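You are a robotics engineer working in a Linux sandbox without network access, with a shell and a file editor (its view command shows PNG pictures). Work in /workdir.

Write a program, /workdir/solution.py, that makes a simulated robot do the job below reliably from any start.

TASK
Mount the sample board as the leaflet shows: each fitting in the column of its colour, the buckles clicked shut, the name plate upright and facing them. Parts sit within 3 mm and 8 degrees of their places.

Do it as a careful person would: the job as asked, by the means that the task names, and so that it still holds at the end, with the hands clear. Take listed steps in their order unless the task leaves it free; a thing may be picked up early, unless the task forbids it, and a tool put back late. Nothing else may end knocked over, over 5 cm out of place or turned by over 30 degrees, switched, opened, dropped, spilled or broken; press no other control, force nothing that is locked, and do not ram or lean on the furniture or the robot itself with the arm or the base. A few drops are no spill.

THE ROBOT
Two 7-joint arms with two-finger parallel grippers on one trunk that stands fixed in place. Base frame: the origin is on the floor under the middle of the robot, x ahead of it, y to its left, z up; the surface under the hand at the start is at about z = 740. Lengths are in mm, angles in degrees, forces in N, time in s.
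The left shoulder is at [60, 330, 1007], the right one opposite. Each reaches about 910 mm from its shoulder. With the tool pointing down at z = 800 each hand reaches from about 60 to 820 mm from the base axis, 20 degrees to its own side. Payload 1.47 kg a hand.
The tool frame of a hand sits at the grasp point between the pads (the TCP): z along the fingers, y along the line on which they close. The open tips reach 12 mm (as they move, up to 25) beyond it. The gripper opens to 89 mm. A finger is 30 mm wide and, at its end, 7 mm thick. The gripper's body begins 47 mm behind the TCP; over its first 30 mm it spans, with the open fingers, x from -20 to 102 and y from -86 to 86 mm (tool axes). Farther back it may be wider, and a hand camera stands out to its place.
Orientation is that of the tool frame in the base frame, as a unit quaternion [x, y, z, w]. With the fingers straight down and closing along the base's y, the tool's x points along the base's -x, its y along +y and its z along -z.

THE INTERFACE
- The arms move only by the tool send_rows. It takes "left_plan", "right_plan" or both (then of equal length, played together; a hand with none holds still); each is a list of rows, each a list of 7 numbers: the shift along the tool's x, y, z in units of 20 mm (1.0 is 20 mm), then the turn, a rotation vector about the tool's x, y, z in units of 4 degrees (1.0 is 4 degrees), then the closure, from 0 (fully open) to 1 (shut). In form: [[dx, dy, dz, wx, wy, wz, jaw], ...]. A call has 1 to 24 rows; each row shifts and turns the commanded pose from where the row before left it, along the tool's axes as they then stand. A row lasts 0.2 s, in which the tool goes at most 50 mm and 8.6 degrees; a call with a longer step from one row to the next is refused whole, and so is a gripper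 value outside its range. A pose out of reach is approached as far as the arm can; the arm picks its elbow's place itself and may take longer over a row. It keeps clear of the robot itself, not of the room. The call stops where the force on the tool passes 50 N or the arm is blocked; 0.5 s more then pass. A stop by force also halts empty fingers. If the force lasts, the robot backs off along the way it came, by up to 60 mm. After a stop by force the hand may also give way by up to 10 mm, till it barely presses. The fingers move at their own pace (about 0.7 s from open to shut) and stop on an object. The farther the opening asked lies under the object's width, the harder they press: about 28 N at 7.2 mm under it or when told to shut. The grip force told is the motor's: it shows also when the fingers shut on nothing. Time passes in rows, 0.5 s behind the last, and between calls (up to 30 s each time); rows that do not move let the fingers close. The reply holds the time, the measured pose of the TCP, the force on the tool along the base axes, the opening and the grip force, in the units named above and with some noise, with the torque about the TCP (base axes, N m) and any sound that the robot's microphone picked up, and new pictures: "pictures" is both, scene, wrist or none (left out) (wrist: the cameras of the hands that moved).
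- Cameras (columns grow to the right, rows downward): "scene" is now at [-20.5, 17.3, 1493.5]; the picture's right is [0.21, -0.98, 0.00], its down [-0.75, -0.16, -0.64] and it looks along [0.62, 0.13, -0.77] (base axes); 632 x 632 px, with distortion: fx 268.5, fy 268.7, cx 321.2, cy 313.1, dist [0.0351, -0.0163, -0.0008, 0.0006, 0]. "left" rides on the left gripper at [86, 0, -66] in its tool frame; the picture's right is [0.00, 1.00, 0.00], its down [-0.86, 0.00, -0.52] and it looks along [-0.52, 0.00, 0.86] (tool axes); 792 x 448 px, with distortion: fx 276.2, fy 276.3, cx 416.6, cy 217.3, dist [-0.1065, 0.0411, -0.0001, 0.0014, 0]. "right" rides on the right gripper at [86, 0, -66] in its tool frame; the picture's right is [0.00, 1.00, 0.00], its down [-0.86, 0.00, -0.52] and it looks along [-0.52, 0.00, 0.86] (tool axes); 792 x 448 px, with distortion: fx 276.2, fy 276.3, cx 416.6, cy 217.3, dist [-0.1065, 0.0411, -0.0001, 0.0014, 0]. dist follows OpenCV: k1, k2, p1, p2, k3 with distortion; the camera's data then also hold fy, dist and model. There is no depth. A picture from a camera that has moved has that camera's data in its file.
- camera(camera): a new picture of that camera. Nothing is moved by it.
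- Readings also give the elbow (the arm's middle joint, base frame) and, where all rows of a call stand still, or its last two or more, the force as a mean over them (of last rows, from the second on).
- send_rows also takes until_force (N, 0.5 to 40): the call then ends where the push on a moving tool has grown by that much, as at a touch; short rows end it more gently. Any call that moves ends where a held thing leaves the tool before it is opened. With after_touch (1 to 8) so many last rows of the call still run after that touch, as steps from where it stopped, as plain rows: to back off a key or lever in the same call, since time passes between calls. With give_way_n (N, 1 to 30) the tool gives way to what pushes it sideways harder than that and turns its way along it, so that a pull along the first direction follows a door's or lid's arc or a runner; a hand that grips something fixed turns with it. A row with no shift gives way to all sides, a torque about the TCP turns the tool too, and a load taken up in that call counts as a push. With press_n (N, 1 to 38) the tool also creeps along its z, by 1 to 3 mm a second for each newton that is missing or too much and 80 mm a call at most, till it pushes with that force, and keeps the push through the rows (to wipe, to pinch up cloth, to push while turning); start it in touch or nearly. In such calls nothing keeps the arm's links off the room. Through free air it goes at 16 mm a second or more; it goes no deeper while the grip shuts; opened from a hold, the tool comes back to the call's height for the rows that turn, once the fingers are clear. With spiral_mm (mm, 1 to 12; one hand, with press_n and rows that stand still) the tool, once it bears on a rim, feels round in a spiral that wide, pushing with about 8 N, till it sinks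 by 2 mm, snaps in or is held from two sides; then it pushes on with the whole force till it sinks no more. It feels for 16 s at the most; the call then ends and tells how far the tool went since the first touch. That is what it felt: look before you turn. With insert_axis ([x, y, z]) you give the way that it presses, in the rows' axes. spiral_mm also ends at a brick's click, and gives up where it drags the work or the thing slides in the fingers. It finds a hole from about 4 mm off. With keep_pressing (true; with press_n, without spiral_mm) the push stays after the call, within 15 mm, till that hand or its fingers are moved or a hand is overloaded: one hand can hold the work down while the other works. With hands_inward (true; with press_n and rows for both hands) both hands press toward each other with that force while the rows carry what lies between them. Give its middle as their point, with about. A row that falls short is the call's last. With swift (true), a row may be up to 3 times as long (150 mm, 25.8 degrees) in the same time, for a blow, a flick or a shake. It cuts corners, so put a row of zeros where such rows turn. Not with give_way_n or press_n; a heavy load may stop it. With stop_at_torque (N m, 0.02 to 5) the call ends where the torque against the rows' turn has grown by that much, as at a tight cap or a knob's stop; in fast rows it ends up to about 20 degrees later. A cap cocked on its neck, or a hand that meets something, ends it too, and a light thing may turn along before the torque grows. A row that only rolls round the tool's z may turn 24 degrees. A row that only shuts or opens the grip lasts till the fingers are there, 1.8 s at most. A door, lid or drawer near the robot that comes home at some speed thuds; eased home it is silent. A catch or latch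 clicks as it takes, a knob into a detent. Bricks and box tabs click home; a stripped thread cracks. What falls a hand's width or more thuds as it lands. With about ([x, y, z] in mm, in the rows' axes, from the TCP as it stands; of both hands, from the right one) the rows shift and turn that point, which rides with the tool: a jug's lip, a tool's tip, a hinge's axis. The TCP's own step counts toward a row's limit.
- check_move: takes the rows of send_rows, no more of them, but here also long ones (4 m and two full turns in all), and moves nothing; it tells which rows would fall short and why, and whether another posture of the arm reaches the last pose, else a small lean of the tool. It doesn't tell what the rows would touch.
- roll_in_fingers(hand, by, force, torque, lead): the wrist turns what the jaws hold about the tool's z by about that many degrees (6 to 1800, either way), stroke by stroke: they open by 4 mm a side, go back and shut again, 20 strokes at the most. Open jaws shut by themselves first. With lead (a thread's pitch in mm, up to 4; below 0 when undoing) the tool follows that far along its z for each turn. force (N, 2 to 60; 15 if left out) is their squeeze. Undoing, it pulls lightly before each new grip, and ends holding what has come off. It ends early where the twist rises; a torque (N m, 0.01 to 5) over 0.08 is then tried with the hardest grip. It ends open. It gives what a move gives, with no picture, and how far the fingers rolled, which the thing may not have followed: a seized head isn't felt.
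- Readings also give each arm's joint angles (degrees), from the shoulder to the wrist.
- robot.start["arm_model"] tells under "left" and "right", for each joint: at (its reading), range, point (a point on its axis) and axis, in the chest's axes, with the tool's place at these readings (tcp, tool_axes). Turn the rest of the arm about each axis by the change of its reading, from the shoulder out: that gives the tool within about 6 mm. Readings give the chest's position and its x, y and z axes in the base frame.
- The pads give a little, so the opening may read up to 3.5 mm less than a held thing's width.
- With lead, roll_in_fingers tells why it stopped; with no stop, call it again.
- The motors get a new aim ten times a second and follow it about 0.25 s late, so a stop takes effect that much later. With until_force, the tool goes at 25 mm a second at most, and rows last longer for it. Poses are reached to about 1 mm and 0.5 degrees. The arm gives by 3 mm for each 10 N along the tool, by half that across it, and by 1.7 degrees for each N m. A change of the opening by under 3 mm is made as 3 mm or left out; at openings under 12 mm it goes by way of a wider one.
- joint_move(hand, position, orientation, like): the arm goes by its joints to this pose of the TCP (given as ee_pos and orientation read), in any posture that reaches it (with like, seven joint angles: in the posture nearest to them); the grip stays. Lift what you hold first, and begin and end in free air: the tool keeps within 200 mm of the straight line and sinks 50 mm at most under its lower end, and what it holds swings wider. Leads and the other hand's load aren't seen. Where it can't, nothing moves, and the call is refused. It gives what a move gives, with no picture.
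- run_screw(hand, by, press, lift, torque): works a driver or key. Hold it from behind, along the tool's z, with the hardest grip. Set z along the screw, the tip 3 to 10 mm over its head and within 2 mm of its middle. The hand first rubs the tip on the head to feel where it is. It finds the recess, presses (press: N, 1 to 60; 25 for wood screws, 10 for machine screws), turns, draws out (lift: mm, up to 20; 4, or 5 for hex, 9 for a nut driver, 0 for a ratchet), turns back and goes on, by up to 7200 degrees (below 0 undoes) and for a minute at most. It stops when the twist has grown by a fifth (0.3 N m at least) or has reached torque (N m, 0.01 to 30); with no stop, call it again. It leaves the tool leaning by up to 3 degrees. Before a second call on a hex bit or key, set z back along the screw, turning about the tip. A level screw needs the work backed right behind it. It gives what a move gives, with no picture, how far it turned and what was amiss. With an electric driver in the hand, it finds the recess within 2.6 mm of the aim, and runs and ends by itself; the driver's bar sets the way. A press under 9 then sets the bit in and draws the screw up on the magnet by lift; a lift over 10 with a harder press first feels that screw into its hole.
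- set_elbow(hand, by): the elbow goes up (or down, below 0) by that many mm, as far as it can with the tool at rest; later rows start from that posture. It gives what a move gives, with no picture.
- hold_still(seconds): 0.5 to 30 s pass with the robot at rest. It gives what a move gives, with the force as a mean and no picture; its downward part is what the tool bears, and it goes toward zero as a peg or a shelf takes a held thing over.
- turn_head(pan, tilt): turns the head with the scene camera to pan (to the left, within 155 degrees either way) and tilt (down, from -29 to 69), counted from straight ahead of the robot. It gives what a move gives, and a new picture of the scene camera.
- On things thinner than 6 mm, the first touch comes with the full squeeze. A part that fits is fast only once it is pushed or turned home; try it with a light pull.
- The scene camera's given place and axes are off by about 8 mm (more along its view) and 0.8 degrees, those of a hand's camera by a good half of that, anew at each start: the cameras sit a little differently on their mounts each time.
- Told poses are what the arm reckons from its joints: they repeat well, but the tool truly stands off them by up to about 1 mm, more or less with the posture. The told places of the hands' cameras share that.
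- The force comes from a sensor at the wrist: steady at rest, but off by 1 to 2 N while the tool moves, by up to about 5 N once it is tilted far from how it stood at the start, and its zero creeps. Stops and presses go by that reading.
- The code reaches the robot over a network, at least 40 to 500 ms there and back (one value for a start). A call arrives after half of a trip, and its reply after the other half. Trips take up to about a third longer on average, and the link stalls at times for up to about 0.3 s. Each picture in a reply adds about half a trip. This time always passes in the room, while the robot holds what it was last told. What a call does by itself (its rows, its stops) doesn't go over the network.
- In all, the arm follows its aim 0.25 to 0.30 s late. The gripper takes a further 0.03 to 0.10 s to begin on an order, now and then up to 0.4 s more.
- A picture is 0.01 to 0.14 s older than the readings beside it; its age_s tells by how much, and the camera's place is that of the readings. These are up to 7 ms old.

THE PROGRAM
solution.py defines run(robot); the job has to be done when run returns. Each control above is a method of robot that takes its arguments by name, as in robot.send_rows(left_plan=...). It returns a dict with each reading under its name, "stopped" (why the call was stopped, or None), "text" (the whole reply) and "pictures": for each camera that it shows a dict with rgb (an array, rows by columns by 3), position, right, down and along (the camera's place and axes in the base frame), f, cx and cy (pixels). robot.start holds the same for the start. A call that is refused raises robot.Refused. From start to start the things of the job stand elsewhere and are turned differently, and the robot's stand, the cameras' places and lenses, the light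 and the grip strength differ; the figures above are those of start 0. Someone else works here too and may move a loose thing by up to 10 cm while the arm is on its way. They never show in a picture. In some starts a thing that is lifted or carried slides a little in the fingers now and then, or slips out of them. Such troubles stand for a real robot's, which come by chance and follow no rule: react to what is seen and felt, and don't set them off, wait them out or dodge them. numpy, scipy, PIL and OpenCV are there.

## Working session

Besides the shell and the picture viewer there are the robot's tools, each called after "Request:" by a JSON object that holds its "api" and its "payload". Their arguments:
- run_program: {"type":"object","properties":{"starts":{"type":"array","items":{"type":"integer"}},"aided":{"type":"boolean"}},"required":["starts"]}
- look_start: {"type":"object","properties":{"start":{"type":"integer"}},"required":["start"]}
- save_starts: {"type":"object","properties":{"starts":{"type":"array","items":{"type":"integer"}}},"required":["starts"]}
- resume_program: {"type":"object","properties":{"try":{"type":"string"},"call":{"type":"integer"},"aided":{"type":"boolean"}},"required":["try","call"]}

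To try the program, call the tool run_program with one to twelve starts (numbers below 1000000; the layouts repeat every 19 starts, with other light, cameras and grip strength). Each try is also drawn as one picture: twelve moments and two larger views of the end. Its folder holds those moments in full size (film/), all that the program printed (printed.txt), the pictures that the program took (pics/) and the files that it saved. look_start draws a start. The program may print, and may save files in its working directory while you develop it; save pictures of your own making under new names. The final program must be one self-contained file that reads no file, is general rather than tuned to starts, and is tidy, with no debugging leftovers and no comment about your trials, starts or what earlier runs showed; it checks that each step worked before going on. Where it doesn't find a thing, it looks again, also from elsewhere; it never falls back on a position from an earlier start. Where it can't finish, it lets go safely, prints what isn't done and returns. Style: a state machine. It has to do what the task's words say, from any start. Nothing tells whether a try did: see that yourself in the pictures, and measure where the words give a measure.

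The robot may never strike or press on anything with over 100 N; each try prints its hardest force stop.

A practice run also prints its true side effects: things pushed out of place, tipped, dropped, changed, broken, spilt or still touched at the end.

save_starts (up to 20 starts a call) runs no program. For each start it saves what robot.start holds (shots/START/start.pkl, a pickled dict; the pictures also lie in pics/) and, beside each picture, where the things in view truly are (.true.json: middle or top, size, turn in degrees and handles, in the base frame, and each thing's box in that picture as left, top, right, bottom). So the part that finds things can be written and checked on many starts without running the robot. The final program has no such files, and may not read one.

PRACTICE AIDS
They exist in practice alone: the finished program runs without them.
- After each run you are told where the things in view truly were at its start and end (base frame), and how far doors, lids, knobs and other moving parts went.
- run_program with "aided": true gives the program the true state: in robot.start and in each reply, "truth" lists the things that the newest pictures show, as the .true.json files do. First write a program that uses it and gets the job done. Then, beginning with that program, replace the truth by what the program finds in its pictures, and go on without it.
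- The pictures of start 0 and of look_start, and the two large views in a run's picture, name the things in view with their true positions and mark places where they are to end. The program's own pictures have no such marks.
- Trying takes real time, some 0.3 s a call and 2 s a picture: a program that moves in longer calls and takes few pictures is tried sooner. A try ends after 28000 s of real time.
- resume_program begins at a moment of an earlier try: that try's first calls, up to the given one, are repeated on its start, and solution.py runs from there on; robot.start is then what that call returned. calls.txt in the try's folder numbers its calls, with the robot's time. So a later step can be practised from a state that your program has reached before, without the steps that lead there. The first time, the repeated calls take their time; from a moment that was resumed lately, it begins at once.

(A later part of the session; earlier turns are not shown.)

Request:
{"api": "run_program", "payload": {"starts": [0], "aided": true}}

```text
start 0: the program ran to its end; ended at 160 s after 125 calls; force stops 0; side effects: none; picture: runs/003_start0/film.png
truly, at the start (base frame, mm): orange buckle housing middle [477.0, 431.0, 746.0], turned -107.0 degrees; orange strap slider middle [426.0, 332.0, 744.0], turned 161.0 degrees; orange strap ring middle [668.0, 524.0, 744.0], turned -119.0 degrees; orange barrel lock middle [507.0, -223.0, 755.0], turned -119.0 degrees; orange cord end middle [534.0, -317.0, 749.0], turned -10.0 degrees; purple buckle housing middle [579.0, -135.0, 746.0], turned -106.0 degrees; purple strap slider middle [737.0, 325.0, 744.0], turned 31.0 degrees; purple strap ring middle [595.0, 542.0, 744.0], turned 32.0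 degrees; purple barrel lock middle [416.0, 3.0, 755.0], turned -158.0 degrees; purple cord end middle [553.0, -282.0, 749.0], turned 176.0 degrees; white buckle housing middle [528.0, 351.0, 746.0], turned -81.0 degrees; white strap slider middle [597.0, -217.0, 744.0], turned -152.0 degrees; white strap ring middle [463.0, 551.0, 744.0], turned -149.0 degrees; white barrel lock middle [762.0, -338.0, 755.0], turned 156.0 degrees; white cord end middle [596.0, 271.0, 749.0], turned -1.0 degrees; name plate middle [736.0, -223.0, 756.0], turned 167.0 degrees
truly, at the end (base frame, mm): orange buckle housing middle [477.0, 431.0, 746.0], turned -107.0 degrees; orange strap slider middle [426.0, 332.0, 744.0], turned 161.0 degrees; orange strap ring middle [668.0, 524.0, 744.0], turned -119.0 degrees; orange barrel lock middle [507.0, -223.0, 755.0], turned -119.0 degrees; orange cord end middle [534.0, -317.0, 749.0], turned -10.0 degrees; purple buckle housing middle [579.0, -135.0, 746.0], turned -106.0 degrees; purple strap slider middle [737.0, 325.0, 744.0], turned 31.0 degrees; purple strap ring middle [595.0, 542.0, 744.0], turned 32.0 degrees; purple barrel lock middle [416.0, 3.0, 755.0], turned -158.0 degrees; purple cord end middle [553.0, -282.0, 749.0], turned 176.0 degrees; white buckle housing middle [528.0, 351.0, 746.0], turned -81.0 degrees; white strap slider middle [597.0, -217.0, 744.0], turned -152.0 degrees; white strap ring middle [463.0, 551.0, 744.0], turned -149.0 degrees; white barrel lock middle [762.0, -338.0, 755.0], turned 156.0 degrees; white cord end middle [596.0, 271.0, 749.0], turned -1.0 degrees; name plate middle [736.0, -223.0, 756.0], turned 167.0 degrees
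2.3, -83.3, 81.2, -102.0]
left t 124.8 rows 1 [0 0 0 0 0 0] 0 {} -> [525.7, 99.2, 921.5] [ -0.23 -20.04   0.  ] F [0.3, 0.3, 0.2] w 88.4 0.1 None
left t 127.6 goal [ 450.  400. 1000.] err [-0.7  0.1  0.3] [-0.2  0.   0.1] stop None F [0.4, 0.0, 0.1] w 88.4 J [91.8, -76.7, -58.3, 120.9, -60.8, 108.6, -138.5]
right t 130.7 goal [ 500. -100.  950.] err [ 0.2 -0.7 -0.2] [0.  0.1 0.1] stop None F [-0.2, 0.0, 0.2] w 88.8 J [45.3, 6.3, -18.5, 112.6, 2.3, 61.5, -154.2]
right t 132.2 goal [568.4   0.  978.8] err [-0.3 -0.5  0.2] [-0.1  0.2  0.1] stop None F [-0.1, 0.1, -0.2] w 88.8 J [43.8, 27.6, -14.7, 78.7, 7.0, 74.7, -151.2]
right t 133.9 rows 1 [0. 0. 0. 0. 0. 0.] 0.0 {} -> [568.9, 0.5, 979.0] [0.   0.11 0.11] F [-0.5, -0.1, 0.0] w 88.8 0.1 None
right t 136.5 goal [548.1  20.7 924.6] err [-0.1  0.2 -0. ] [-0.1 -0.2 -0.5] stop None F [-0.2, -0.3, 0.1] w 88.8 J [54.3, 29.3, -23.7, 87.0, 12.2, 66.3, -91.2]
right t 137.4 rows 1 [0. 0. 0. 0. 0. 0.] 0.0 {} -> [548.0, 20.8, 924.8] [  0.    -0.12 -60.26] F [-0.3, -0.1, 0.2] w 88.8 0.0 None
right t 140.1 goal [571.9  20.7 924.6] err [ 0.5 -0.2  0.6] [-0.1 -0.1  0.2] stop None F [-0.2, 0.1, 0.1] w 88.8 J [59.4, 36.3, -35.2, 79.7, 21.1, 70.6, -37.7]
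right t 141.0 rows 1 [0. 0. 0. 0. 0. 0.] 0.0 {} -> [572.5, 21.4, 924.6] [  -0.     -0.14 -119.9 ] F [-0.3, -0.2, 0.1] w 88.8 0.1 None
right t 143.6 goal [536.1  -0.  920.8] err [-0.2 -0.8 -0.2] [ 0.2 -0.1 -0.1] stop None F [-0.4, -0.1, 0.0] w 88.8 J [72.8, 30.9, -47.7, 93.7, 24.7, 66.1, 19.1]
right t 144.6 rows 1 [0. 0. 0. 0. 0. 0.] 0.0 {} -> [535.9, -0.4, 920.8] [   0.18    0.54 -180.  ] F [-0.3, 0.1, 0.2] w 88.8 0.1 None
right t 147.1 goal [548.1  20.7 920.8] err [-0.3 -0.4 -0.3] [-0.1  0.1 -0. ] stop None F [0.0, 0.1, -0.4] w 88.8 J [75.8, 40.1, -55.7, 85.9, 33.9, 72.2, 75.9]
right t 148.0 rows 1 [0. 0. 0. 0. 0. 0.] 0.0 {} -> [548.0, 20.6, 920.8] [  0.     0.14 120.  ] F [-0.3, 0.1, 0.2] w 88.8 0.0 None
right t 156.0 goal [626.   0. 919.] err [-3.4 -0.4 -0.1] [ 0.1 -0.5 -8. ] stop None F [-0.1, -0.5, -0.2] w 88.8 J [28.2, 65.7, -6.5, 21.7, 14.3, 104.7, -144.9]
right t 156.9 rows 1 [0. 0. 0. 0. 0. 0.] 0.0 {} -> [622.4, -0.3, 919.0] [ 1.15 14.61 -8.05] F [-0.1, -0.2, 0.0] w 88.8 0.1 None
right t 159.2 goal [496.3   0.  921.6] err [-0.2 -0.9  0.1] [-0.3 -0.1  0.2] stop None F [-0.1, 0.2, -0.2] w 88.8 J [47.1, 8.1, -6.7, 120.2, -20.0, 38.0, -125.3]
right t 160.2 rows 1 [0. 0. 0. 0. 0. 0.] 0.0 {} -> [496.1, -0.9, 921.7] [ -0.23 -20.04   0.23] F [-0.3, -0.1, 0.1] w 88.8 0.0 None
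```

```bash
cd /workdir; cut -c1-210 runs/003_start0/printed.txt | sed 's/np.float64//g' | grep -v "^right_\|^left_" | head -105
```

```text
right t 2.3 goal [ 380. -400. 1000.] err [-0.5 -0.2 -0.3] [0.1 0.1 0.2] stop None F [0.0, 0.2, 0.1] w 88.8 J [25.9, -35.0, -31.2, 138.1, -18.0, 73.6, -155.5]
left t 6.4 goal [640. 400. 800.] err [ 0.4 -0.9  0.8] [-0.2 -0.1  0.1] stop None F [0.3, 0.1, 0.0] w 88.8 J [131.8, -47.1, -128.3, 97.2, -42.7, 57.5, -160.9]
left t 8.1 rows 1 [0 0 0 0 0 0] 0 {} -> [640.4, 399.3, 800.8] [-0.23 -0.11  0.11] F [0.1, 0.1, -0.1] w 88.8 0.1 None
left t 9.1 rows 1 [0 0 0 0 0 0] 0 {} -> [640.5, 399.3, 800.9] [-0.23 -0.11  0.11] F [0.3, 0.1, 0.0] w 88.8 0.0 None
left t 10.0 rows 1 [0 0 0 0 0 0] 0 {} -> [640.5, 399.3, 800.9] [-0.23 -0.11  0.11] F [0.1, 0.0, -0.1] w 88.8 0.0 None
left t 10.9 rows 1 [0.3 0.  0.  0.  0.  0. ] 0 {} -> [640.0, 400.4, 799.7] [-0.23 -0.11  0.11] F [0.3, 0.0, -0.2] w 88.8 0.0 None
left t 11.8 rows 1 [0.3 0.  0.  0.  0.  0. ] 0 {} -> [640.1, 400.2, 799.9] [-0.23 -0.11  0.11] F [0.3, 0.0, 0.0] w 88.8 0.1 None
left t 12.7 rows 1 [0.3 0.  0.  0.  0.  0. ] 0 {} -> [639.2, 399.8, 799.9] [-0.23 -0.11  0.11] F [0.1, -0.1, 0.0] w 88.8 0.1 None
left t 13.6 rows 1 [0.3 0.  0.  0.  0.  0. ] 0 {} -> [639.2, 399.8, 799.8] [-0.23 -0.11  0.11] F [0.2, 0.0, -0.2] w 88.8 0.1 None
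left t 14.6 rows 1 [-0.5  0.   0.   0.   0.   0. ] 0 {} -> [639.2, 399.7, 799.8] [-0.23 -0.11  0.11] F [0.1, 0.0, 0.0] w 88.8 0.1 None
left t 15.5 rows 1 [-0.5  0.   0.   0.   0.   0. ] 0 {} -> [640.1, 399.8, 799.8] [-0.23 -0.11  0.11] F [0.1, -0.1, 0.1] w 88.8 0.1 None
left t 16.4 rows 1 [-0.5  0.   0.   0.   0.   0. ] 0 {} -> [640.2, 399.9, 799.9] [-0.23 -0.11  0.11] F [0.2, -0.1, -0.1] w 88.8 0.1 None
left t 17.3 rows 1 [1. 0. 0. 0. 0. 0.] 0 {} -> [639.3, 399.9, 800.1] [-0.23 -0.11  0.11] F [0.4, -0.2, 0.1] w 88.8 0.0 None
left t 18.2 rows 1 [1. 0. 0. 0. 0. 0.] 0 {} -> [638.2, 399.6, 800.0] [-0.23 -0.11  0.11] F [0.3, 0.0, 0.0] w 88.8 0.0 None
left t 19.1 rows 1 [-2.  0.  0.  0.  0.  0.] 0 {} -> [640.2, 400.0, 799.9] [-0.23 -0.11  0.11] F [0.2, -0.2, 0.0] w 88.8 0.0 None
left t 20.0 rows 1 [0. 0. 0. 0. 0. 0.] 0 {} -> [640.2, 400.1, 800.2] [-0.23 -0.11  0.11] F [0.0, -0.1, 0.2] w 88.8 0.0 None
left t 20.9 rows 1 [0.  0.3 0.  0.  0.  0. ] 0 {} -> [640.2, 400.1, 800.2] [-0.23 -0.11  0.11] F [0.1, -0.2, 0.1] w 88.8 0.1 None
left t 21.9 rows 1 [0.  0.3 0.  0.  0.  0. ] 0 {} -> [640.2, 400.1, 800.2] [-0.23 -0.11  0.11] F [0.1, -0.1, 0.0] w 88.8 0.1 None
left t 22.8 rows 1 [0.  0.3 0.  0.  0.  0. ] 0 {} -> [640.2, 400.1, 800.2] [-0.23 -0.11  0.11] F [0.0, -0.2, 0.2] w 88.8 0.0 None
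left t 23.7 rows 1 [ 0.  -0.5  0.   0.   0.   0. ] 0 {} -> [640.2, 400.1, 800.2] [-0.23 -0.11  0.11] F [0.2, -0.2, 0.2] w 88.8 0.0 None
left t 24.6 rows 1 [ 0.  -0.5  0.   0.   0.   0. ] 0 {} -> [640.2, 400.1, 800.2] [-0.23 -0.11  0.11] F [0.1, -0.2, 0.2] w 88.8 0.0 None
left t 25.5 rows 1 [0. 1. 0. 0. 0. 0.] 0 {} -> [640.2, 400.1, 800.2] [-0.23 -0.11  0.11] F [0.1, -0.3, 0.2] w 88.8 0.0 None
left t 26.4 rows 1 [0. 0. 0. 0. 0. 0.] 0 {} -> [640.2, 400.1, 800.2] [-0.23 -0.11  0.11] F [0.1, -0.2, 0.1] w 88.8 0.0 None
left t 27.4 rows 1 [0.  0.  0.  0.  0.  0.3] 0 {} -> [640.2, 400.1, 800.2] [-0.23 -0.11 -0.46] F [0.0, -0.2, 0.3] w 88.8 0.1 None
left t 28.3 rows 1 [0.  0.  0.  0.  0.  0.3] 0 {} -> [640.2, 400.1, 800.1] [-0.23 -0.11 -0.46] F [0.0, -0.2, 0.1] w 88.8 0.1 None
left t 29.2 rows 1 [ 0.   0.   0.   0.   0.  -0.5] 0 {} -> [640.2, 400.1, 800.2] [-0.23 -0.11 -0.46] F [0.0, -0.2, 0.1] w 88.8 0.0 None
left t 30.1 rows 1 [ 0.   0.   0.   0.   0.  -0.5] 0 {} -> [640.0, 401.2, 800.1] [-0.23 -0.11  0.11] F [-0.1, -0.3, 0.1] w 88.8 0.1 None
left t 31.0 rows 1 [0. 0. 0. 0. 0. 1.] 0 {} -> [640.0, 401.1, 800.1] [-0.23 -0.11 -0.34] F [0.2, -0.2, 0.1] w 88.8 0.0 None
left t 31.9 rows 1 [0. 0. 0. 0. 0. 0.] 0 {} -> [640.0, 401.0, 800.1] [-0.23 -0.11 -0.34] F [0.2, -0.3, 0.0] w 88.8 0.1 None
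{'stopped': None, 'text': 'left hand would fall short: row 1 (row 1: joint 7 at its end (1 is at the shoulder); short by 61.0 mm and 0.0 degrees; no clear posture reaches the last pose from here; it does with t
left t 33.0 goal [640. 400. 775.] err [ 0.4 -0.8  0.4] [ 0.3  0.  -0.3] stop None F [0.3, -0.3, 0.2] w 88.8 J [133.7, -49.0, -131.0, 97.3, -44.4, 55.1, -160.4]
left t 34.1 rows 2 [0 0 0 0 0 0] 0 {} -> [640.0, 399.6, 775.2] [ 0.34  0.   -0.34] F [0.0, -0.2, 0.2] w 88.8 0.0 None
left t 37.8 rows 14 [ 0.  0. 28.  0.  0.  0.] 0 {'until_force': 3} -> [640.0, 400.2, 752.4] [ 0.23  0.   -0.34] F [0.1, 0.1, 0.9] w 88.8 0.2 stopped in row 13 (left hand): the force on the tool changed by as mu
left t 38.9 rows 2 [0 0 0 0 0 0] 0 {} -> [640.0, 400.1, 752.4] [ 0.34  0.   -0.34] F [0.1, 0.0, 0.6] w 88.8 0.0 None
left t 40.4 goal [640. 400. 775.] err [ 0.5 -0.4 -0.4] [-0.2  0.1  0.2] stop None F [0.2, -0.2, 0.0] w 75.9 J [132.8, -49.8, -129.9, 97.0, -45.0, 55.6, -159.8]
left t 41.5 rows 2 [0. 0. 0. 0. 0. 0.] 0.15 {} -> [640.5, 399.7, 774.6] [-0.23  0.11  0.23] F [0.1, -0.2, 0.0] w 75.9 0.1 None
left t 44.7 rows 14 [ 0.  0. 28.  0.  0.  0.] 0.15 {'until_force': 3} -> [640.4, 399.1, 757.2] [-0.11  0.11  0.23] F [-0.1, -0.1, 0.6] w 75.9 0.1 stopped in row 11 (left hand): the force on the tool changed by 
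left t 45.8 rows 2 [0. 0. 0. 0. 0. 0.] 0.15 {} -> [640.4, 399.1, 757.2] [-0.23  0.11  0.23] F [0.0, -0.2, 0.5] w 75.9 0.1 None
left t 47.2 goal [640. 400. 775.] err [ 0.4  0.6 -0.2] [ 0.3  0.1 -0.2] stop None F [0.0, -0.3, 0.1] w 62.0 J [132.5, -50.1, -129.4, 97.0, -46.1, 56.0, -159.5]
left t 48.4 rows 2 [0. 0. 0. 0. 0. 0.] 0.3 {} -> [640.4, 400.6, 774.7] [ 0.34  0.11 -0.23] F [0.0, -0.4, 0.0] w 62.0 0.1 None
left t 51.2 rows 14 [ 0.  0. 28.  0.  0.  0.] 0.3 {'until_force': 3} -> [640.3, 400.5, 760.7] [ 0.34  0.11 -0.23] F [-0.2, 0.1, 0.9] w 62.0 0.0 stopped in row 9 (left hand): the force on the tool changed by as 
left t 52.3 rows 2 [0. 0. 0. 0. 0. 0.] 0.3 {} -> [640.3, 400.4, 760.8] [ 0.34  0.11 -0.23] F [-0.1, 0.0, 0.5] w 62.0 0.0 None
left t 53.7 goal [640. 400. 775.] err [-0.2 -0.1 -0.4] [-0.2 -0.1  0.3] stop None F [-0.1, -0.1, -0.1] w 48.8 J [131.7, -50.5, -128.6, 97.3, -46.5, 55.9, -158.9]
left t 54.8 rows 2 [0. 0. 0. 0. 0. 0.] 0.45 {} -> [639.7, 399.9, 774.5] [-0.23 -0.11  0.34] F [-0.2, -0.2, -0.1] w 48.8 0.0 None
left t 57.5 rows 14 [ 0.  0. 28.  0.  0.  0.] 0.45 {'until_force': 3} -> [639.5, 399.8, 762.9] [-0.11 -0.11  0.34] F [-0.4, -0.2, 0.5] w 48.8 0.3 stopped in row 8 (left hand): the force on the tool changed by a
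left t 58.6 rows 2 [0. 0. 0. 0. 0. 0.] 0.45 {} -> [639.5, 399.8, 762.9] [-0.11 -0.11  0.34] F [-0.2, -0.2, 0.4] w 48.8 0.1 None
left t 60.0 goal [640. 400. 775.] err [ 0.3  0.8 -0.1] [-0.2 -0.1 -0.2] stop None F [0.1, -0.2, 0.0] w 36.0 J [131.4, -50.9, -128.0, 97.1, -47.0, 56.3, -159.2]
left t 61.1 rows 2 [0. 0. 0. 0. 0. 0.] 0.6 {} -> [640.3, 400.7, 774.9] [-0.23 -0.11 -0.23] F [-0.1, -0.3, 0.1] w 36.0 0.0 None
left t 63.6 rows 14 [ 0.  0. 28.  0.  0.  0.] 0.6 {'until_force': 3} -> [640.1, 400.1, 764.6] [-0.11 -0.11 -0.23] F [0.1, -0.1, 0.7] w 36.0 0.1 stopped in row 8 (left hand): the force on the tool changed by as 
left t 64.7 rows 2 [0. 0. 0. 0. 0. 0.] 0.6 {} -> [640.1, 400.1, 764.6] [-0.11 -0.11 -0.23] F [0.1, 0.0, 0.4] w 36.0 0.2 None
left t 66.2 goal [640. 400. 775.] err [ 0.5 -0.1 -0.6] [-0.1 -0.1 -0.2] stop None F [0.2, -0.1, 0.0] w 22.1 J [131.2, -51.2, -127.7, 97.1, -47.5, 56.5, -158.9]
left t 67.3 rows 2 [0. 0. 0. 0. 0. 0.] 0.75 {} -> [640.5, 399.9, 774.4] [-0.11 -0.11 -0.23] F [0.2, -0.1, -0.1] w 22.1 0.1 None
left t 69.7 rows 14 [ 0.  0. 28.  0.  0.  0.] 0.75 {'until_force': 3} -> [640.7, 400.5, 765.3] [-0.11 -0.11 -0.23] F [0.0, -0.2, 0.7] w 22.1 0.0 stopped in row 7 (left hand): the force on the tool changed by as
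left t 70.8 rows 2 [0. 0. 0. 0. 0. 0.] 0.75 {} -> [640.6, 400.5, 765.3] [-0.11 -0.11 -0.23] F [0.2, -0.2, 0.4] w 22.1 0.1 None
left t 71.7 goal [640. 400. 775.] err [-0.7 -0.4 -0.1] [-0.2  0.3  0.3] stop None F [0.0, -0.2, 0.0] w 7.9 J [131.1, -51.5, -127.3, 96.8, -47.5, 57.3, -158.4]
left t 72.9 rows 2 [0. 0. 0. 0. 0. 0.] 0.9 {} -> [639.5, 399.5, 774.9] [-0.23  0.34  0.34] F [0.1, -0.3, 0.1] w 7.9 0.0 None
left t 75.2 rows 14 [ 0.  0. 28.  0.  0.  0.] 0.9 {'until_force': 3} -> [639.5, 399.2, 765.1] [-0.23  0.34  0.34] F [-0.1, -0.2, 0.8] w 7.9 0.0 stopped in row 7 (left hand): the force on the tool changed by as 
left t 76.3 rows 2 [0. 0. 0. 0. 0. 0.] 0.9 {} -> [639.6, 399.3, 765.1] [-0.23  0.34  0.34] F [0.1, -0.3, 0.4] w 7.9 0.1 None
left t 77.8 goal [640. 400. 775.] err [ 0.2  0.9 -0.3] [ 0.1 -0.2 -0.2] stop None F [0.2, -0.2, 0.2] w 0.0 J [130.7, -51.6, -126.9, 97.2, -48.5, 56.8, -158.3]
left t 78.9 rows 2 [0. 0. 0. 0. 0. 0.] 1.0 {} -> [640.2, 400.8, 774.7] [ 0.11 -0.23 -0.23] F [0.2, -0.2, 0.3] w 0.0 22.2 None
left t 81.6 rows 14 [ 0.  0. 28.  0.  0.  0.] 1.0 {'until_force': 3} -> [640.2, 400.4, 764.3] [ 0.11 -0.23 -0.23] F [-0.1, -0.1, 0.8] w 0.0 21.9 stopped in row 7 (left hand): the force on the tool changed by as
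left t 82.7 rows 2 [0. 0. 0. 0. 0. 0.] 1.0 {} -> [640.2, 400.4, 764.3] [ 0.11 -0.23 -0.23] F [0.0, -0.1, 0.6] w 0.0 22.6 None
time_s: 82.7
left joints allow a turn about the tool's z of: [20.0, -360.0]
chest position: [0.0, 0.0, 1007.0]
chest axes: [[1.0, 0.0, 0.0], [0.0, 1.0, 0.0], [0.0, 0.0, 1.0]]
head pan, tilt: [12.0, 50.4]
left t 83.8 goal [640. 400. 850.] err [-0.4  0.  -0.5] [0.1 0.2 0. ] stop None F [0.1, 0.2, -0.5] w 88.4 J [127.8, -45.7, -120.9, 95.2, -42.9, 64.8, -161.0]
left t 86.1 goal [520. 100. 850.] err [ 0.6 -0.3 -0.6] [ 0.5 -0.2  0.2] stop None F [0.3, 0.1, 0.2] w 88.4 J [148.2, -36.0, -113.7, 113.6, -40.3, 57.5, -125.6]
left t 87.2 goal [520. 100. 790.] err [-0.7 -0.5  0.7] [-0.2  0.2  0. ] stop None F [-0.2, -0.2, 0.3] w 88.4 J [152.4, -41.5, -120.6, 115.0, -46.3, 51.5, -122.6]
left t 90.5 rows 18 [ 0.  0. 36.  0.  0.  0.] 0 {'until_force': 3} -> [519.7, 99.2, 768.4] [-0.23  0.11  0.11] F [0.2, 0.2, 0.7] w 88.4 0.6 stopped in row 13 (left hand): the force on the tool changed by as muc
left t 91.6 rows 2 [0 0 0 0 0 0] 0 {} -> [519.6, 99.1, 768.5] [-0.34  0.11  0.  ] F [0.2, 0.2, 0.6] w 88.4 0.0 None
left t 92.9 goal [520. 100. 900.] err [ 0.2  0.8 -0.3] [-0.3 -0.1  0.1] stop None F [0.0, 0.3, 0.2] w 88.4 J [143.1, -32.9, -106.8, 111.3, -35.6, 62.9, -128.7]
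left t 94.3 goal [598.4 100.  978.8] err [ 0.6 -1.4  0.2] [0.2 0.2 0. ] stop None F [0.3, 0.1, 0.2] w 88.4 J [157.7, -39.2, -114.1, 83.1, -35.8, 80.8, -135.6]
left t 95.2 rows 1 [0 0 0 0 0 0] 0 {} -> [598.5, 98.4, 979.0] [0.23 0.   0.  ] F [0.0, 0.1, 0.4] w 88.4 0.0 None
left t 97.8 goal [599.4 116.2 940.1] err [-0.1 -0.1 -0.2] [ 0.3 -0.1 -0.1] stop None F [0.1, -0.2, 0.5] w 88.4 J [159.3, -33.8, -124.6, 90.6, -29.2, 71.2, -80.3]
left t 98.7 rows 1 [0 0 0 0 0 0] 0 {} -> [599.1, 115.9, 939.8] [ 0.24  0.   59.75] F [0.1, 0.1, 0.2] w 88.4 0.1 None
left t 101.3 goal [580.6 116.2 940.1] err [ 0.1  0.4 -0.3] [-0.3  0.   0.3] stop None F [0.3, 0.2, 0.3] w 88.4 J [158.1, -28.7, -125.9, 96.2, -24.6, 67.9, -21.4]
left t 102.2 rows 1 [0 0 0 0 0 0] 0 {} -> [580.9, 116.6, 939.7] [ -0.14   0.28 120.1 ] F [0.4, 0.1, 0.4] w 88.4 0.1 None
left t 104.8 goal [571.3 100.  940.1] err [0.5 0.4 0.4] [0. 0. 0.] stop None F [0.2, 0.3, 0.2] w 88.4 J [159.8, -28.4, -125.7, 96.4, -24.6, 68.1, 40.3]
left t 105.7 rows 1 [0 0 0 0 0 0] 0 {} -> [571.6, 100.0, 940.4] [  0.18   0.   179.77] F [0.2, 0.2, 0.3] w 88.4 0.1 None
left t 108.3 goal [580.6  83.8 940.1] err [-0.2  0.3 -0.1] [0.  0.  0.3] stop None F [0.0, 0.1, 0.3] w 88.4 J [161.4, -33.2, -123.4, 92.0, -29.0, 70.7, 103.8]
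left t 109.2 rows 1 [0 0 0 0 0 0] 0 {} -> [580.6, 84.3, 940.2] [   0.14    0.14 -119.74] F [0.1, 0.1, 0.3] w 88.4 0.1 None
left t 111.2 goal [594.1  76.5 920.8] err [-0.4  0.  -1. ] [ 0.3 -0.2  0.1] stop None F [0.1, 0.0, 0.4] w 88.4 J [166.5, -35.6, -128.6, 89.6, -29.5, 69.0, 143.5]
left t 112.1 rows 1 [0 0 0 0 0 0] 0 {} -> [593.8, 76.4, 920.1] [  0.37  -0.12 -80.1 ] F [0.3, 0.1, 0.5] w 88.4 0.0 None
left t 120.8 goal [656. 100. 919.] err [-2.7 -0.4 -0.1] [-0.2 -0.5 10.4] stop None F [0.3, 0.1, 0.2] w 88.4 J [175.8, -73.0, -93.9, 40.1, -64.5, 109.9, -130.0]
left t 121.8 rows 1 [0 0 0 0 0 0] 0 {} -> [653.3, 99.8, 919.0] [-1.5  14.38 10.58] F [0.5, 0.3, 0.1] w 88.4 0.1 None
left t 123.9 goal [526.3 100.  921.6] err [-0.6 -0.8 -0.1] [-0.2 -0.  -0. ] stop None F [0.4, 0.2, 0.2] w 88.4 J [132.0, -65.7, -78.7, 122.3, -83.3, 81.2, -102.0]
left t 124.8 rows 1 [0 0 0 0 0 0] 0 {} -> [525.7, 99.2, 921.5] [ -0.23 -20.04   0.  ] F [0.3, 0.3, 0.2] w 88.4 0.1 None
left t 127.6 goal [ 450.  400. 1000.] err [-0.7  0.1  0.3] [-0.2  0.   0.1] stop None F [0.4, 0.0, 0.1] w 88.4 J [91.8, -76.7, -58.3, 120.9, -60.8, 108.6, -138.5]
right t 130.7 goal [ 500. -100.  950.] err [ 0.2 -0.7 -0.2] [0.  0.1 0.1] stop None F [-0.2, 0.0, 0.2] w 88.8 J [45.3, 6.3, -18.5, 112.6, 2.3, 61.5, -154.2]
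right t 132.2 goal [568.4   0.  978.8] err [-0.3 -0.5  0.2] [-0.1  0.2  0.1] stop None F [-0.1, 0.1, -0.2] w 88.8 J [43.8, 27.6, -14.7, 78.7, 7.0, 74.7, -151.2]
right t 133.9 rows 1 [0. 0. 0. 0. 0. 0.] 0.0 {} -> [568.9, 0.5, 979.0] [0.   0.11 0.11] F [-0.5, -0.1, 0.0] w 88.8 0.1 None
right t 136.5 goal [548.1  20.7 924.6] err [-0.1  0.2 -0. ] [-0.1 -0.2 -0.5] stop None F [-0.2, -0.3, 0.1] w 88.8 J [54.3, 29.3, -23.7, 87.0, 12.2, 66.3, -91.2]
right t 137.4 rows 1 [0. 0. 0. 0. 0. 0.] 0.0 {} -> [548.0, 20.8, 924.8] [  0.    -0.12 -60.26] F [-0.3, -0.1, 0.2] w 88.8 0.0 None
right t 140.1 goal [571.9  20.7 924.6] err [ 0.5 -0.2  0.6] [-0.1 -0.1  0.2] stop None F [-0.2, 0.1, 0.1] w 88.8 J [59.4, 36.3, -35.2, 79.7, 21.1, 70.6, -37.7]
right t 141.0 rows 1 [0. 0. 0. 0. 0. 0.] 0.0 {} -> [572.5, 21.4, 924.6] [  -0.     -0.14 -119.9 ] F [-0.3, -0.2, 0.1] w 88.8 0.1 None
right t 143.6 goal [536.1  -0.  920.8] err [-0.2 -0.8 -0.2] [ 0.2 -0.1 -0.1] stop None F [-0.4, -0.1, 0.0] w 88.8 J [72.8, 30.9, -47.7, 93.7, 24.7, 66.1, 19.1]
right t 144.6 rows 1 [0. 0. 0. 0. 0. 0.] 0.0 {} -> [535.9, -0.4, 920.8] [   0.18    0.54 -180.  ] F [-0.3, 0.1, 0.2] w 88.8 0.1 None
right t 147.1 goal [548.1  20.7 920.8] err [-0.3 -0.4 -0.3] [-0.1  0.1 -0. ] stop None F [0.0, 0.1, -0.4] w 88.8 J [75.8, 40.1, -55.7, 85.9, 33.9, 72.2, 75.9]
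right t 148.0 rows 1 [0. 0. 0. 0. 0. 0.] 0.0 {} -> [548.0, 20.6, 920.8] [  0.     0.14 120.  ] F [-0.3, 0.1, 0.2] w 88.8 0.0 None
right t 156.0 goal [626.   0. 919.] err [-3.4 -0.4 -0.1] [ 0.1 -0.5 -8. ] stop None F [-0.1, -0.5, -0.2] w 88.8 J [28.2, 65.7, -6.5, 21.7, 14.3, 104.7, -144.9]
right t 156.9 rows 1 [0. 0. 0. 0. 0. 0.] 0.0 {} -> [622.4, -0.3, 919.0] [ 1.15 14.61 -8.05] F [-0.1, -0.2, 0.0] w 88.8 0.1 None
right t 159.2 goal [496.3   0.  921.6] err [-0.2 -0.9  0.1] [-0.3 -0.1  0.2] stop None F [-0.1, 0.2, -0.2] w 88.8 J [47.1, 8.1, -6.7, 120.2, -20.0, 38.0, -125.3]
right t 160.2 rows 1 [0. 0. 0. 0. 0. 0.] 0.0 {} -> [496.1, -0.9, 921.7] [ -0.23 -20.04   0.23] F [-0.3, -0.1, 0.1] w 88.8 0.0 None
```

```bash
cd /workdir; cat > dev/geo.py <<'E'
import numpy as np, cv2, pickle
from scipy.spatial.transform import Rotation as Rot
class Cam:
    def __init__(s,p,d=np.zeros(6)):
        s.p=p; s.rgb=p['rgb']; s.k=np.array(p['dist'],float); s.f=np.array([p['f'],p['fy']]); s.c=np.array([p['cx'],p['cy']])
        R=np.column_stack([p['right'],p['down'],p['along']]); U,_,V=np.linalg.svd(R); s.R0=U@V; s.t0=np.array(p['position'],float); s.set(d)
    def set(s,d):
        s.R=s.R0@Rot.from_rotvec(np.radians(d[3:6])).as_matrix(); s.t=s.t0+s.R0@d[:3]; return s
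    def proj(s,P):
        q=(P-s.t)@s.R; z=np.maximum(q[...,2],1); x=q[...,0]/z; y=q[...,1]/z
        k1,k2,p1,p2,k3=s.k; r=np.minimum(x*x+y*y,6); g=1+r*(k1+r*(k2+r*k3))
        return np.stack([x*g+2*p1*x*y+p2*(r+2*x*x), y*g+p1*(r+2*y*y)+2*p2*x*y],-1)*s.f+s.c
    def ray(s,uv):
        K=np.array([[s.f[0],0,s.c[0]],[0,s.f[1],s.c[1]],[0,0,1]])
        x=cv2.undistortPointsIter(np.array(uv,float).reshape(-1,1,2),K,s.k,None,None,(3,60,1e-9))[:,0]
        return np.c_[x,np.ones(len(x))]@s.R.T
    def hit(s,uv,z):
        r=s.ray(uv); return s.t+r*((z-s.t[2])/r[:,2])[:,None]
def rz(d): return Rot.from_euler('z', d, degrees=True).as_matrix()
def rect(cam,c,yaw,z,hx,hy,ppm,grid=10):
    """picture up = +x of the local frame, picture left = +y"""
    xs=hx-(np.arange(int(2*hx*ppm))+0.5)/ppm; ys=hy-(np.arange(int(2*hy*ppm))+0.5)/ppm
    Y,X=np.meshgrid(ys,xs); P=np.stack([X,Y,0*X],-1)@rz(yaw).T+[c[0],c[1],z]
    uv=cam.proj(P).astype(np.float32)
    im=cv2.remap(cam.rgb,uv[...,0],uv[...,1],cv2.INTER_CUBIC)
    if grid:
        ov=im.copy()
        for x in np.arange(-int(hx/grid)*grid,hx,grid):
            r=int((hx-x)*ppm); cv2.line(ov,(0,r),(im.shape[1],r),(255,255,0),1)
        for y in np.arange(-int(hy/grid)*grid,hy,grid):
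            r=int((hy-y)*ppm); cv2.line(ov,(r,0),(r,im.shape[0]),(255,255,0),1)
        im=cv2.addWeighted(im,0.7,ov,0.3,0)
        for x in np.arange(-int(hx/grid)*grid,hx,grid): cv2.putText(im,'%g'%x,(0,int((hx-x)*ppm)),0,0.4,(255,255,0),1)
        for y in np.arange(-int(hy/grid)*grid,hy,grid): cv2.putText(im,'%g'%y,(int((hy-y)*ppm),10),0,0.4,(255,255,0),1)
    return im
def save(f,im): cv2.imwrite(f,im[...,::-1])
E
python3 -c "
import sys; sys.path.insert(0,'dev')
from geo import *
L=pickle.load(open('runs/003_start0/log.pkl','rb'))
B=[l for l in L if l[0]=='board']
ims=[rect(Cam(B[i][2]),(590,70),0,756,160,170,2.3,20) for i in (0,3,8,11)]
save('v/a.png',np.vstack([np.hstack(ims[:2]),np.hstack(ims[2:])]))
"
```

```text
(no output)
```

View /workdir/v/a.png

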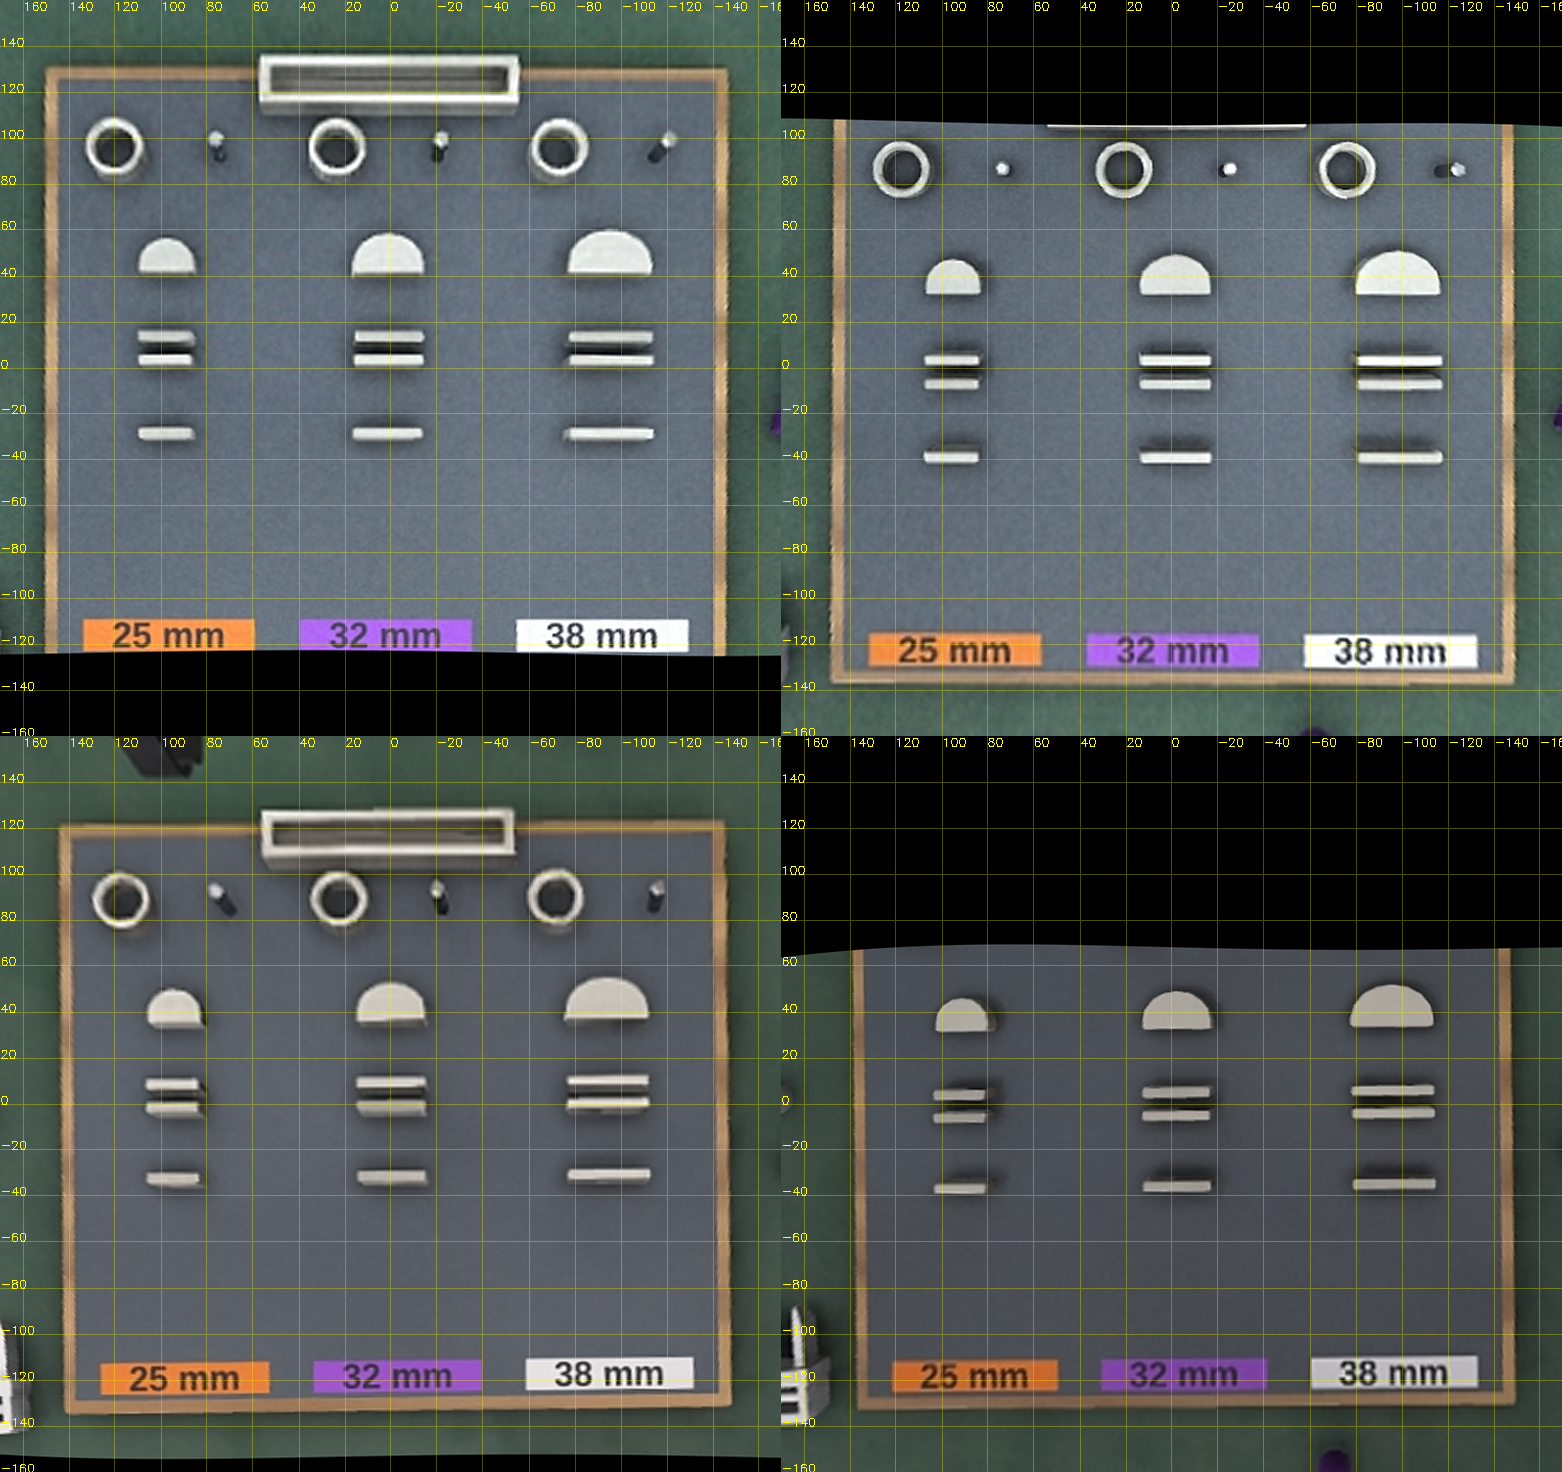

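```bash
cd /workdir; cat > dev/fitboard.py <<'E'
import sys; sys.path.insert(0,'dev')
from geo import *
from scipy.optimize import least_squares
from scipy.ndimage import map_coordinates, gaussian_filter1d
def seg(a,b,z,n,m=0.12):
    t=np.linspace(m,1-m,n)[:,None]; a=np.array(a,float); b=np.array(b,float)
    P=a+(b-a)*t; d=(b-a)/np.linalg.norm(b-a)
    return np.c_[P,np.full(n,z),np.tile([d[1],-d[0],0],(n,1))]   # outward normal for ccw
def box(x0,x1,y0,y1,z,nx,ny,m=0.15):
    return np.vstack([seg((x0,y0),(x1,y0),z,nx,0.35 if nx<3 else m),seg((x1,y0),(x1,y1),z,ny,m),seg((x1,y1),(x0,y1),z,nx,0.35 if nx<3 else m),seg((x0,y1),(x0,y0),z,ny,m)])
def flip(S): S=S.copy(); S[:,3:]*=-1; return S
def circ(x,y,r,z,n):
    a=np.arange(n)*2*np.pi/n; return np.c_[x+r*np.cos(a),y+r*np.sin(a),np.full(n,z),np.cos(a),np.sin(a),0*a]
p0=dict(hx=123,hy=139,pitch=93,lx0=-120,lx1=-106,lw=37,rib=-31,ribt=4.5,ribc=2,ribz=6,s1=0.5,s2=10.5,st=4.5,sc=2,sz=6,bx=37,bc=2,bz=6,bd0=15,bd1=17,bd2=18.5,bs=4,sx=91,sy=23,sro=12,sri=9,skz=8,px=91,py=-23,pz=14,pr=2.5,nx=120,nhx=9.5,nhy=55,nix=6,niy=51,nz=10,frz=0)
def model(q):
    S=[]
    def add(s,k): S.append(np.c_[s,np.full(len(s),k)])
    add(flip(box(-q['hx'],q['hx'],-q['hy'],q['hy'],q['frz'],24,24,0.03)),1)
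    for i,W in enumerate((25,32,38)):
        y=(1-i)*q['pitch']
        add(box(q['lx0'],q['lx1'],y-q['lw'],y+q['lw'],0,3,12,0.1),2)
        for x,t,c,z in ((q['rib'],q['ribt'],q['ribc'],q['ribz']),(q['s1'],q['st'],q['sc'],q['sz']),(q['s2'],q['st'],q['sc'],q['sz'])):
            add(box(x-t/2,x+t/2,y-(W-c)/2,y+(W-c)/2,z,2,8),0)
        w=(W-q['bc'])/2; d=q['bd%d'%i]
        add(seg((q['bx'],y+w),(q['bx'],y-w),q['bz'],8),0)
        a=np.radians(np.linspace(-88,88,15)); b=d-q['bs']; n=np.c_[np.cos(a)/b,np.sin(a)/w]; n/=np.linalg.norm(n,axis=1)[:,None]
        add(np.c_[q['bx']+q['bs']+b*np.cos(a),y+w*np.sin(a),0*a+q['bz'],n,0*a],0)
        add(circ(q['sx'],y+q['sy'],q['sro'],q['skz'],16),0); add(flip(circ(q['sx'],y+q['sy'],q['sri'],q['skz'],16)),0)
        add(circ(q['px'],y+q['py'],q['pr'],q['pz'],6),0)
    add(box(q['nx']-q['nhx'],q['nx']+q['nhx'],-q['nhy'],q['nhy'],q['nz'],4,16),0)
    add(flip(box(q['nx']-q['nix'],q['nx']+q['nix'],-q['niy'],q['niy'],q['nz'],4,16)),0)
    return np.vstack(S)
def feats(rgb):
    f=rgb.astype(np.float32); g=f.mean(2)
    return [g,f[...,0]-f[...,2],f.max(2)]
def search(cam,F,P,N,K,r):
    uv=cam.proj(P); T=np.cross([0,0,1],N); t=cam.proj(P+T*.1)-uv; n=np.c_[t[:,1],-t[:,0]]; n/=np.linalg.norm(n,axis=1)[:,None]+1e-9
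    n*=np.sign(((cam.proj(P+N*.1)-uv)*n).sum(1))[:,None]
    s=np.arange(-r-1.5,r+1.51,.25); g=uv[:,None]+n[:,None]*s[None,:,None]
    prof=np.zeros(g.shape[:2])
    for k in range(3):
        m=K==k; prof[m]=map_coordinates(F[k],[g[m][...,1],g[m][...,0]],order=1,mode='nearest')
    d=-gaussian_filter1d(prof,2,axis=1,order=1,mode='nearest')*4
    j=np.argmax(d[:,6:-6],1)+6; i=np.arange(len(j)); a,b,c=d[i,j-1],d[i,j],d[i,j+1]
    off=s[j]+.25*np.clip(.5*(a-c)/(a-2*b+c-1e-9),-1,1)
    ok=(b>8)&(b>=a)&(b>=c)&(uv[:,0]>30)&(uv[:,0]<762)&(uv[:,1]>5)&(uv[:,1]<440)&((P-cam.t)@cam.R[:,2]>20)
    ok&=~((uv[:,1]>255)&(np.abs(uv[:,0]-416)>75))&(uv[:,1]<390)
    return uv+n*off[:,None],n,ok
if __name__=='__main__':
    L=pickle.load(open('runs/003_start0/log.pkl','rb')); B=[l for l in L if l[0]=='board']
    L2=pickle.load(open('runs/002_start0/log.pkl','rb')); B+=L2[9:16]
    cams=[Cam(l[2]) for l in B]; F=[feats(c.rgb) for c in cams]; hand=[0 if l[1]=='left' else 1 for l in B]
    names=list(p0); nv=len(B)
    def unpack(x): return x[:3],x[3:15].reshape(2,6),x[15:15+nv*6].reshape(nv,6),dict(zip(names,x[15+nv*6:]))
    x=np.r_[587,71,0, 0,0,5,0,0,0, 0,0,-4,0,0,0, np.zeros(nv*6),list(p0.values())].astype(float)
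    def world(x):
        b,_,_,q=unpack(x); S=model(q); R=rz(b[2]); return S[:,:3]@R.T+[b[0],b[1],756],S[:,3:6]@R.T,S[:,6]
    x0=x.copy()
    for it,r in enumerate((12,10,8,6,4,3,2.5,2,2,1.5)):
        b,dc,dv,q=unpack(x); P,N,K=world(x)
        obs=[search(c.set(dc[h]+dv[i]),F[i],P,N,K,r) for i,(c,h) in enumerate(zip(cams,hand))]
        if it<4: obs=[(a,n,ok&((K>0)|(np.abs(P[:,0]-b[0]-45)<12)|(np.abs(P[:,0]-b[0]+31)<6))&(i<15)) for i,(a,n,ok) in enumerate(obs)]
        def res(x):
            b,dc,dv,q=unpack(x); P,N,K=world(x); out=[]
            for i,(c,h) in enumerate(zip(cams,hand)):
                u,n,ok=obs[i]; out.append(((c.set(dc[h]+dv[i]).proj(P[ok])-u[ok])*n[ok]).sum(1))
            return np.concatenate(out)
        sig=np.r_[100,100,10,np.tile([8,8,8,1,1,1],2),np.tile([.4,.4,.4,.08,.08,.08],nv),np.full(len(names),0.3 if it<3 else 5)]
        for k in range(3):
            e=res(x); J=np.stack([(res(x+np.eye(len(x))[j]*1e-3)-e)/1e-3 for j in range(len(x))],1) if k==0 else J
            sc=max(0.3,r/6); w=1/(1+(e/sc)**2)/sc**2*0.2
            x=x-np.linalg.solve(J.T@(J*w[:,None])+np.diag(1/sig**2),J.T@(w*e)+(x-x0)/sig**2)
        print(it,len(e),np.median(np.abs(res(x))).round(3))
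    b,dc,dv,q=unpack(x); np.set_printoptions(precision=2,suppress=True,linewidth=150)
    print(b);print(dc);print(dv);print({k:round(float(v),2) for k,v in q.items()})
    pickle.dump((b,dc,q),open('dev/board0.pkl','wb'))
    P,N,K=world(x); ims=[]
    for i in (0,9,18,19):
        im=cv2.resize(cams[i].rgb,None,fx=2,fy=2,interpolation=cv2.INTER_CUBIC)
        for u in cams[i].set(dc[hand[i]]+dv[i]).proj(P): cv2.circle(im,tuple(np.clip(np.round((u+.5)*2-.5),-99,9999).astype(int)),1,(255,0,0),-1)
        ims.append(im[:700,400:1200])
    save('v/a.png',np.vstack([np.hstack(ims[:2]),np.hstack(ims[2:])]))
E
time python3 dev/fitboard.py
```

```text
0 3812 0.684
1 3960 0.499
2 3964 0.374
3 3954 0.128
4 9713 0.155
5 9986 0.136
6 9983 0.135
7 9985 0.134
8 9986 0.134
9 9977 0.133
[586.82  69.84   0.07]
[[-1.65 -0.98 -3.44  0.21  0.03 -0.16]
 [ 1.03  2.03 -9.65 -0.1  -0.47  0.37]]
[[ 0.02  0.16 -0.26  0.   -0.01  0.01]
 [ 0.01 -0.07 -0.24  0.03 -0.04  0.  ]
 [ 0.46 -0.03 -0.16  0.05  0.05  0.  ]
 [ 0.7   0.07  0.    0.04  0.05  0.01]
 [ 0.42  0.15  0.12 -0.02  0.08  0.05]
 [-0.06  0.26  0.14 -0.03  0.03 -0.01]
 [-0.1   0.25  0.05 -0.01 -0.03 -0.03]
 [-0.15  0.11 -0.75 -0.03 -0.01  0.01]
 [ 0.32  0.13 -0.12 -0.05  0.03  0.02]
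 [ 0.11 -0.23 -0.21  0.    0.04 -0.01]
 [-0.11 -0.43 -0.28  0.06 -0.02  0.01]
 [-0.59  0.05 -0.12  0.03 -0.07 -0.01]
 [-0.57  0.33  0.48 -0.01 -0.03 -0.04]
 [ 0.45 -0.08 -0.    0.   -0.   -0.01]
 [ 0.4   0.23  0.22 -0.04  0.04  0.05]
 [-0.13 -0.13 -0.01 -0.03 -0.01 -0.02]
 [-0.2  -0.14  0.07  0.01  0.01 -0.01]
 [ 0.04 -0.34  0.03  0.01  0.    0.  ]
 [-0.14 -0.05  0.17 -0.01 -0.02 -0.01]
 [-0.31 -0.36  0.22  0.04 -0.03  0.01]
 [-0.11  0.05  0.43 -0.03 -0.01 -0.  ]
 [-0.45  0.07  0.18 -0.01 -0.04 -0.02]]
{'hx': 126.68, 'hy': 144.29, 'pitch': 95.21, 'lx0': -124.27, 'lx1': -110.11, 'lw': 37.69, 'rib': -29.52, 'ribt': 4.54, 'ribc': 2.16, 'ribz': 8.01, 's1': 1.5, 's2': 11.52, 'st': 4.26, 'sc': 2.23, 'sz': 8.08, 'bx': 39.43, 'bc': 1.92, 'bz': 6.07, 'bd0': 14.69, 'bd1': 16.74, 'bd2': 18.46, 'bs': 3.71, 'sx': 92.66, 'sy': 22.05, 'sro': 12.02, 'sri': 8.52, 'skz': 6.89, 'px': 92.65, 'py': -22.04, 'pz': 12.52, 'pr': 2.76, 'nx': 120.7, 'nhx': 9.95, 'nhy': 55.04, 'nix': 5.69, 'niy': 50.85, 'nz': 8.32, 'frz': -0.15}
real	0m9.577s
user	0m10.267s
sys	0m0.429s
```

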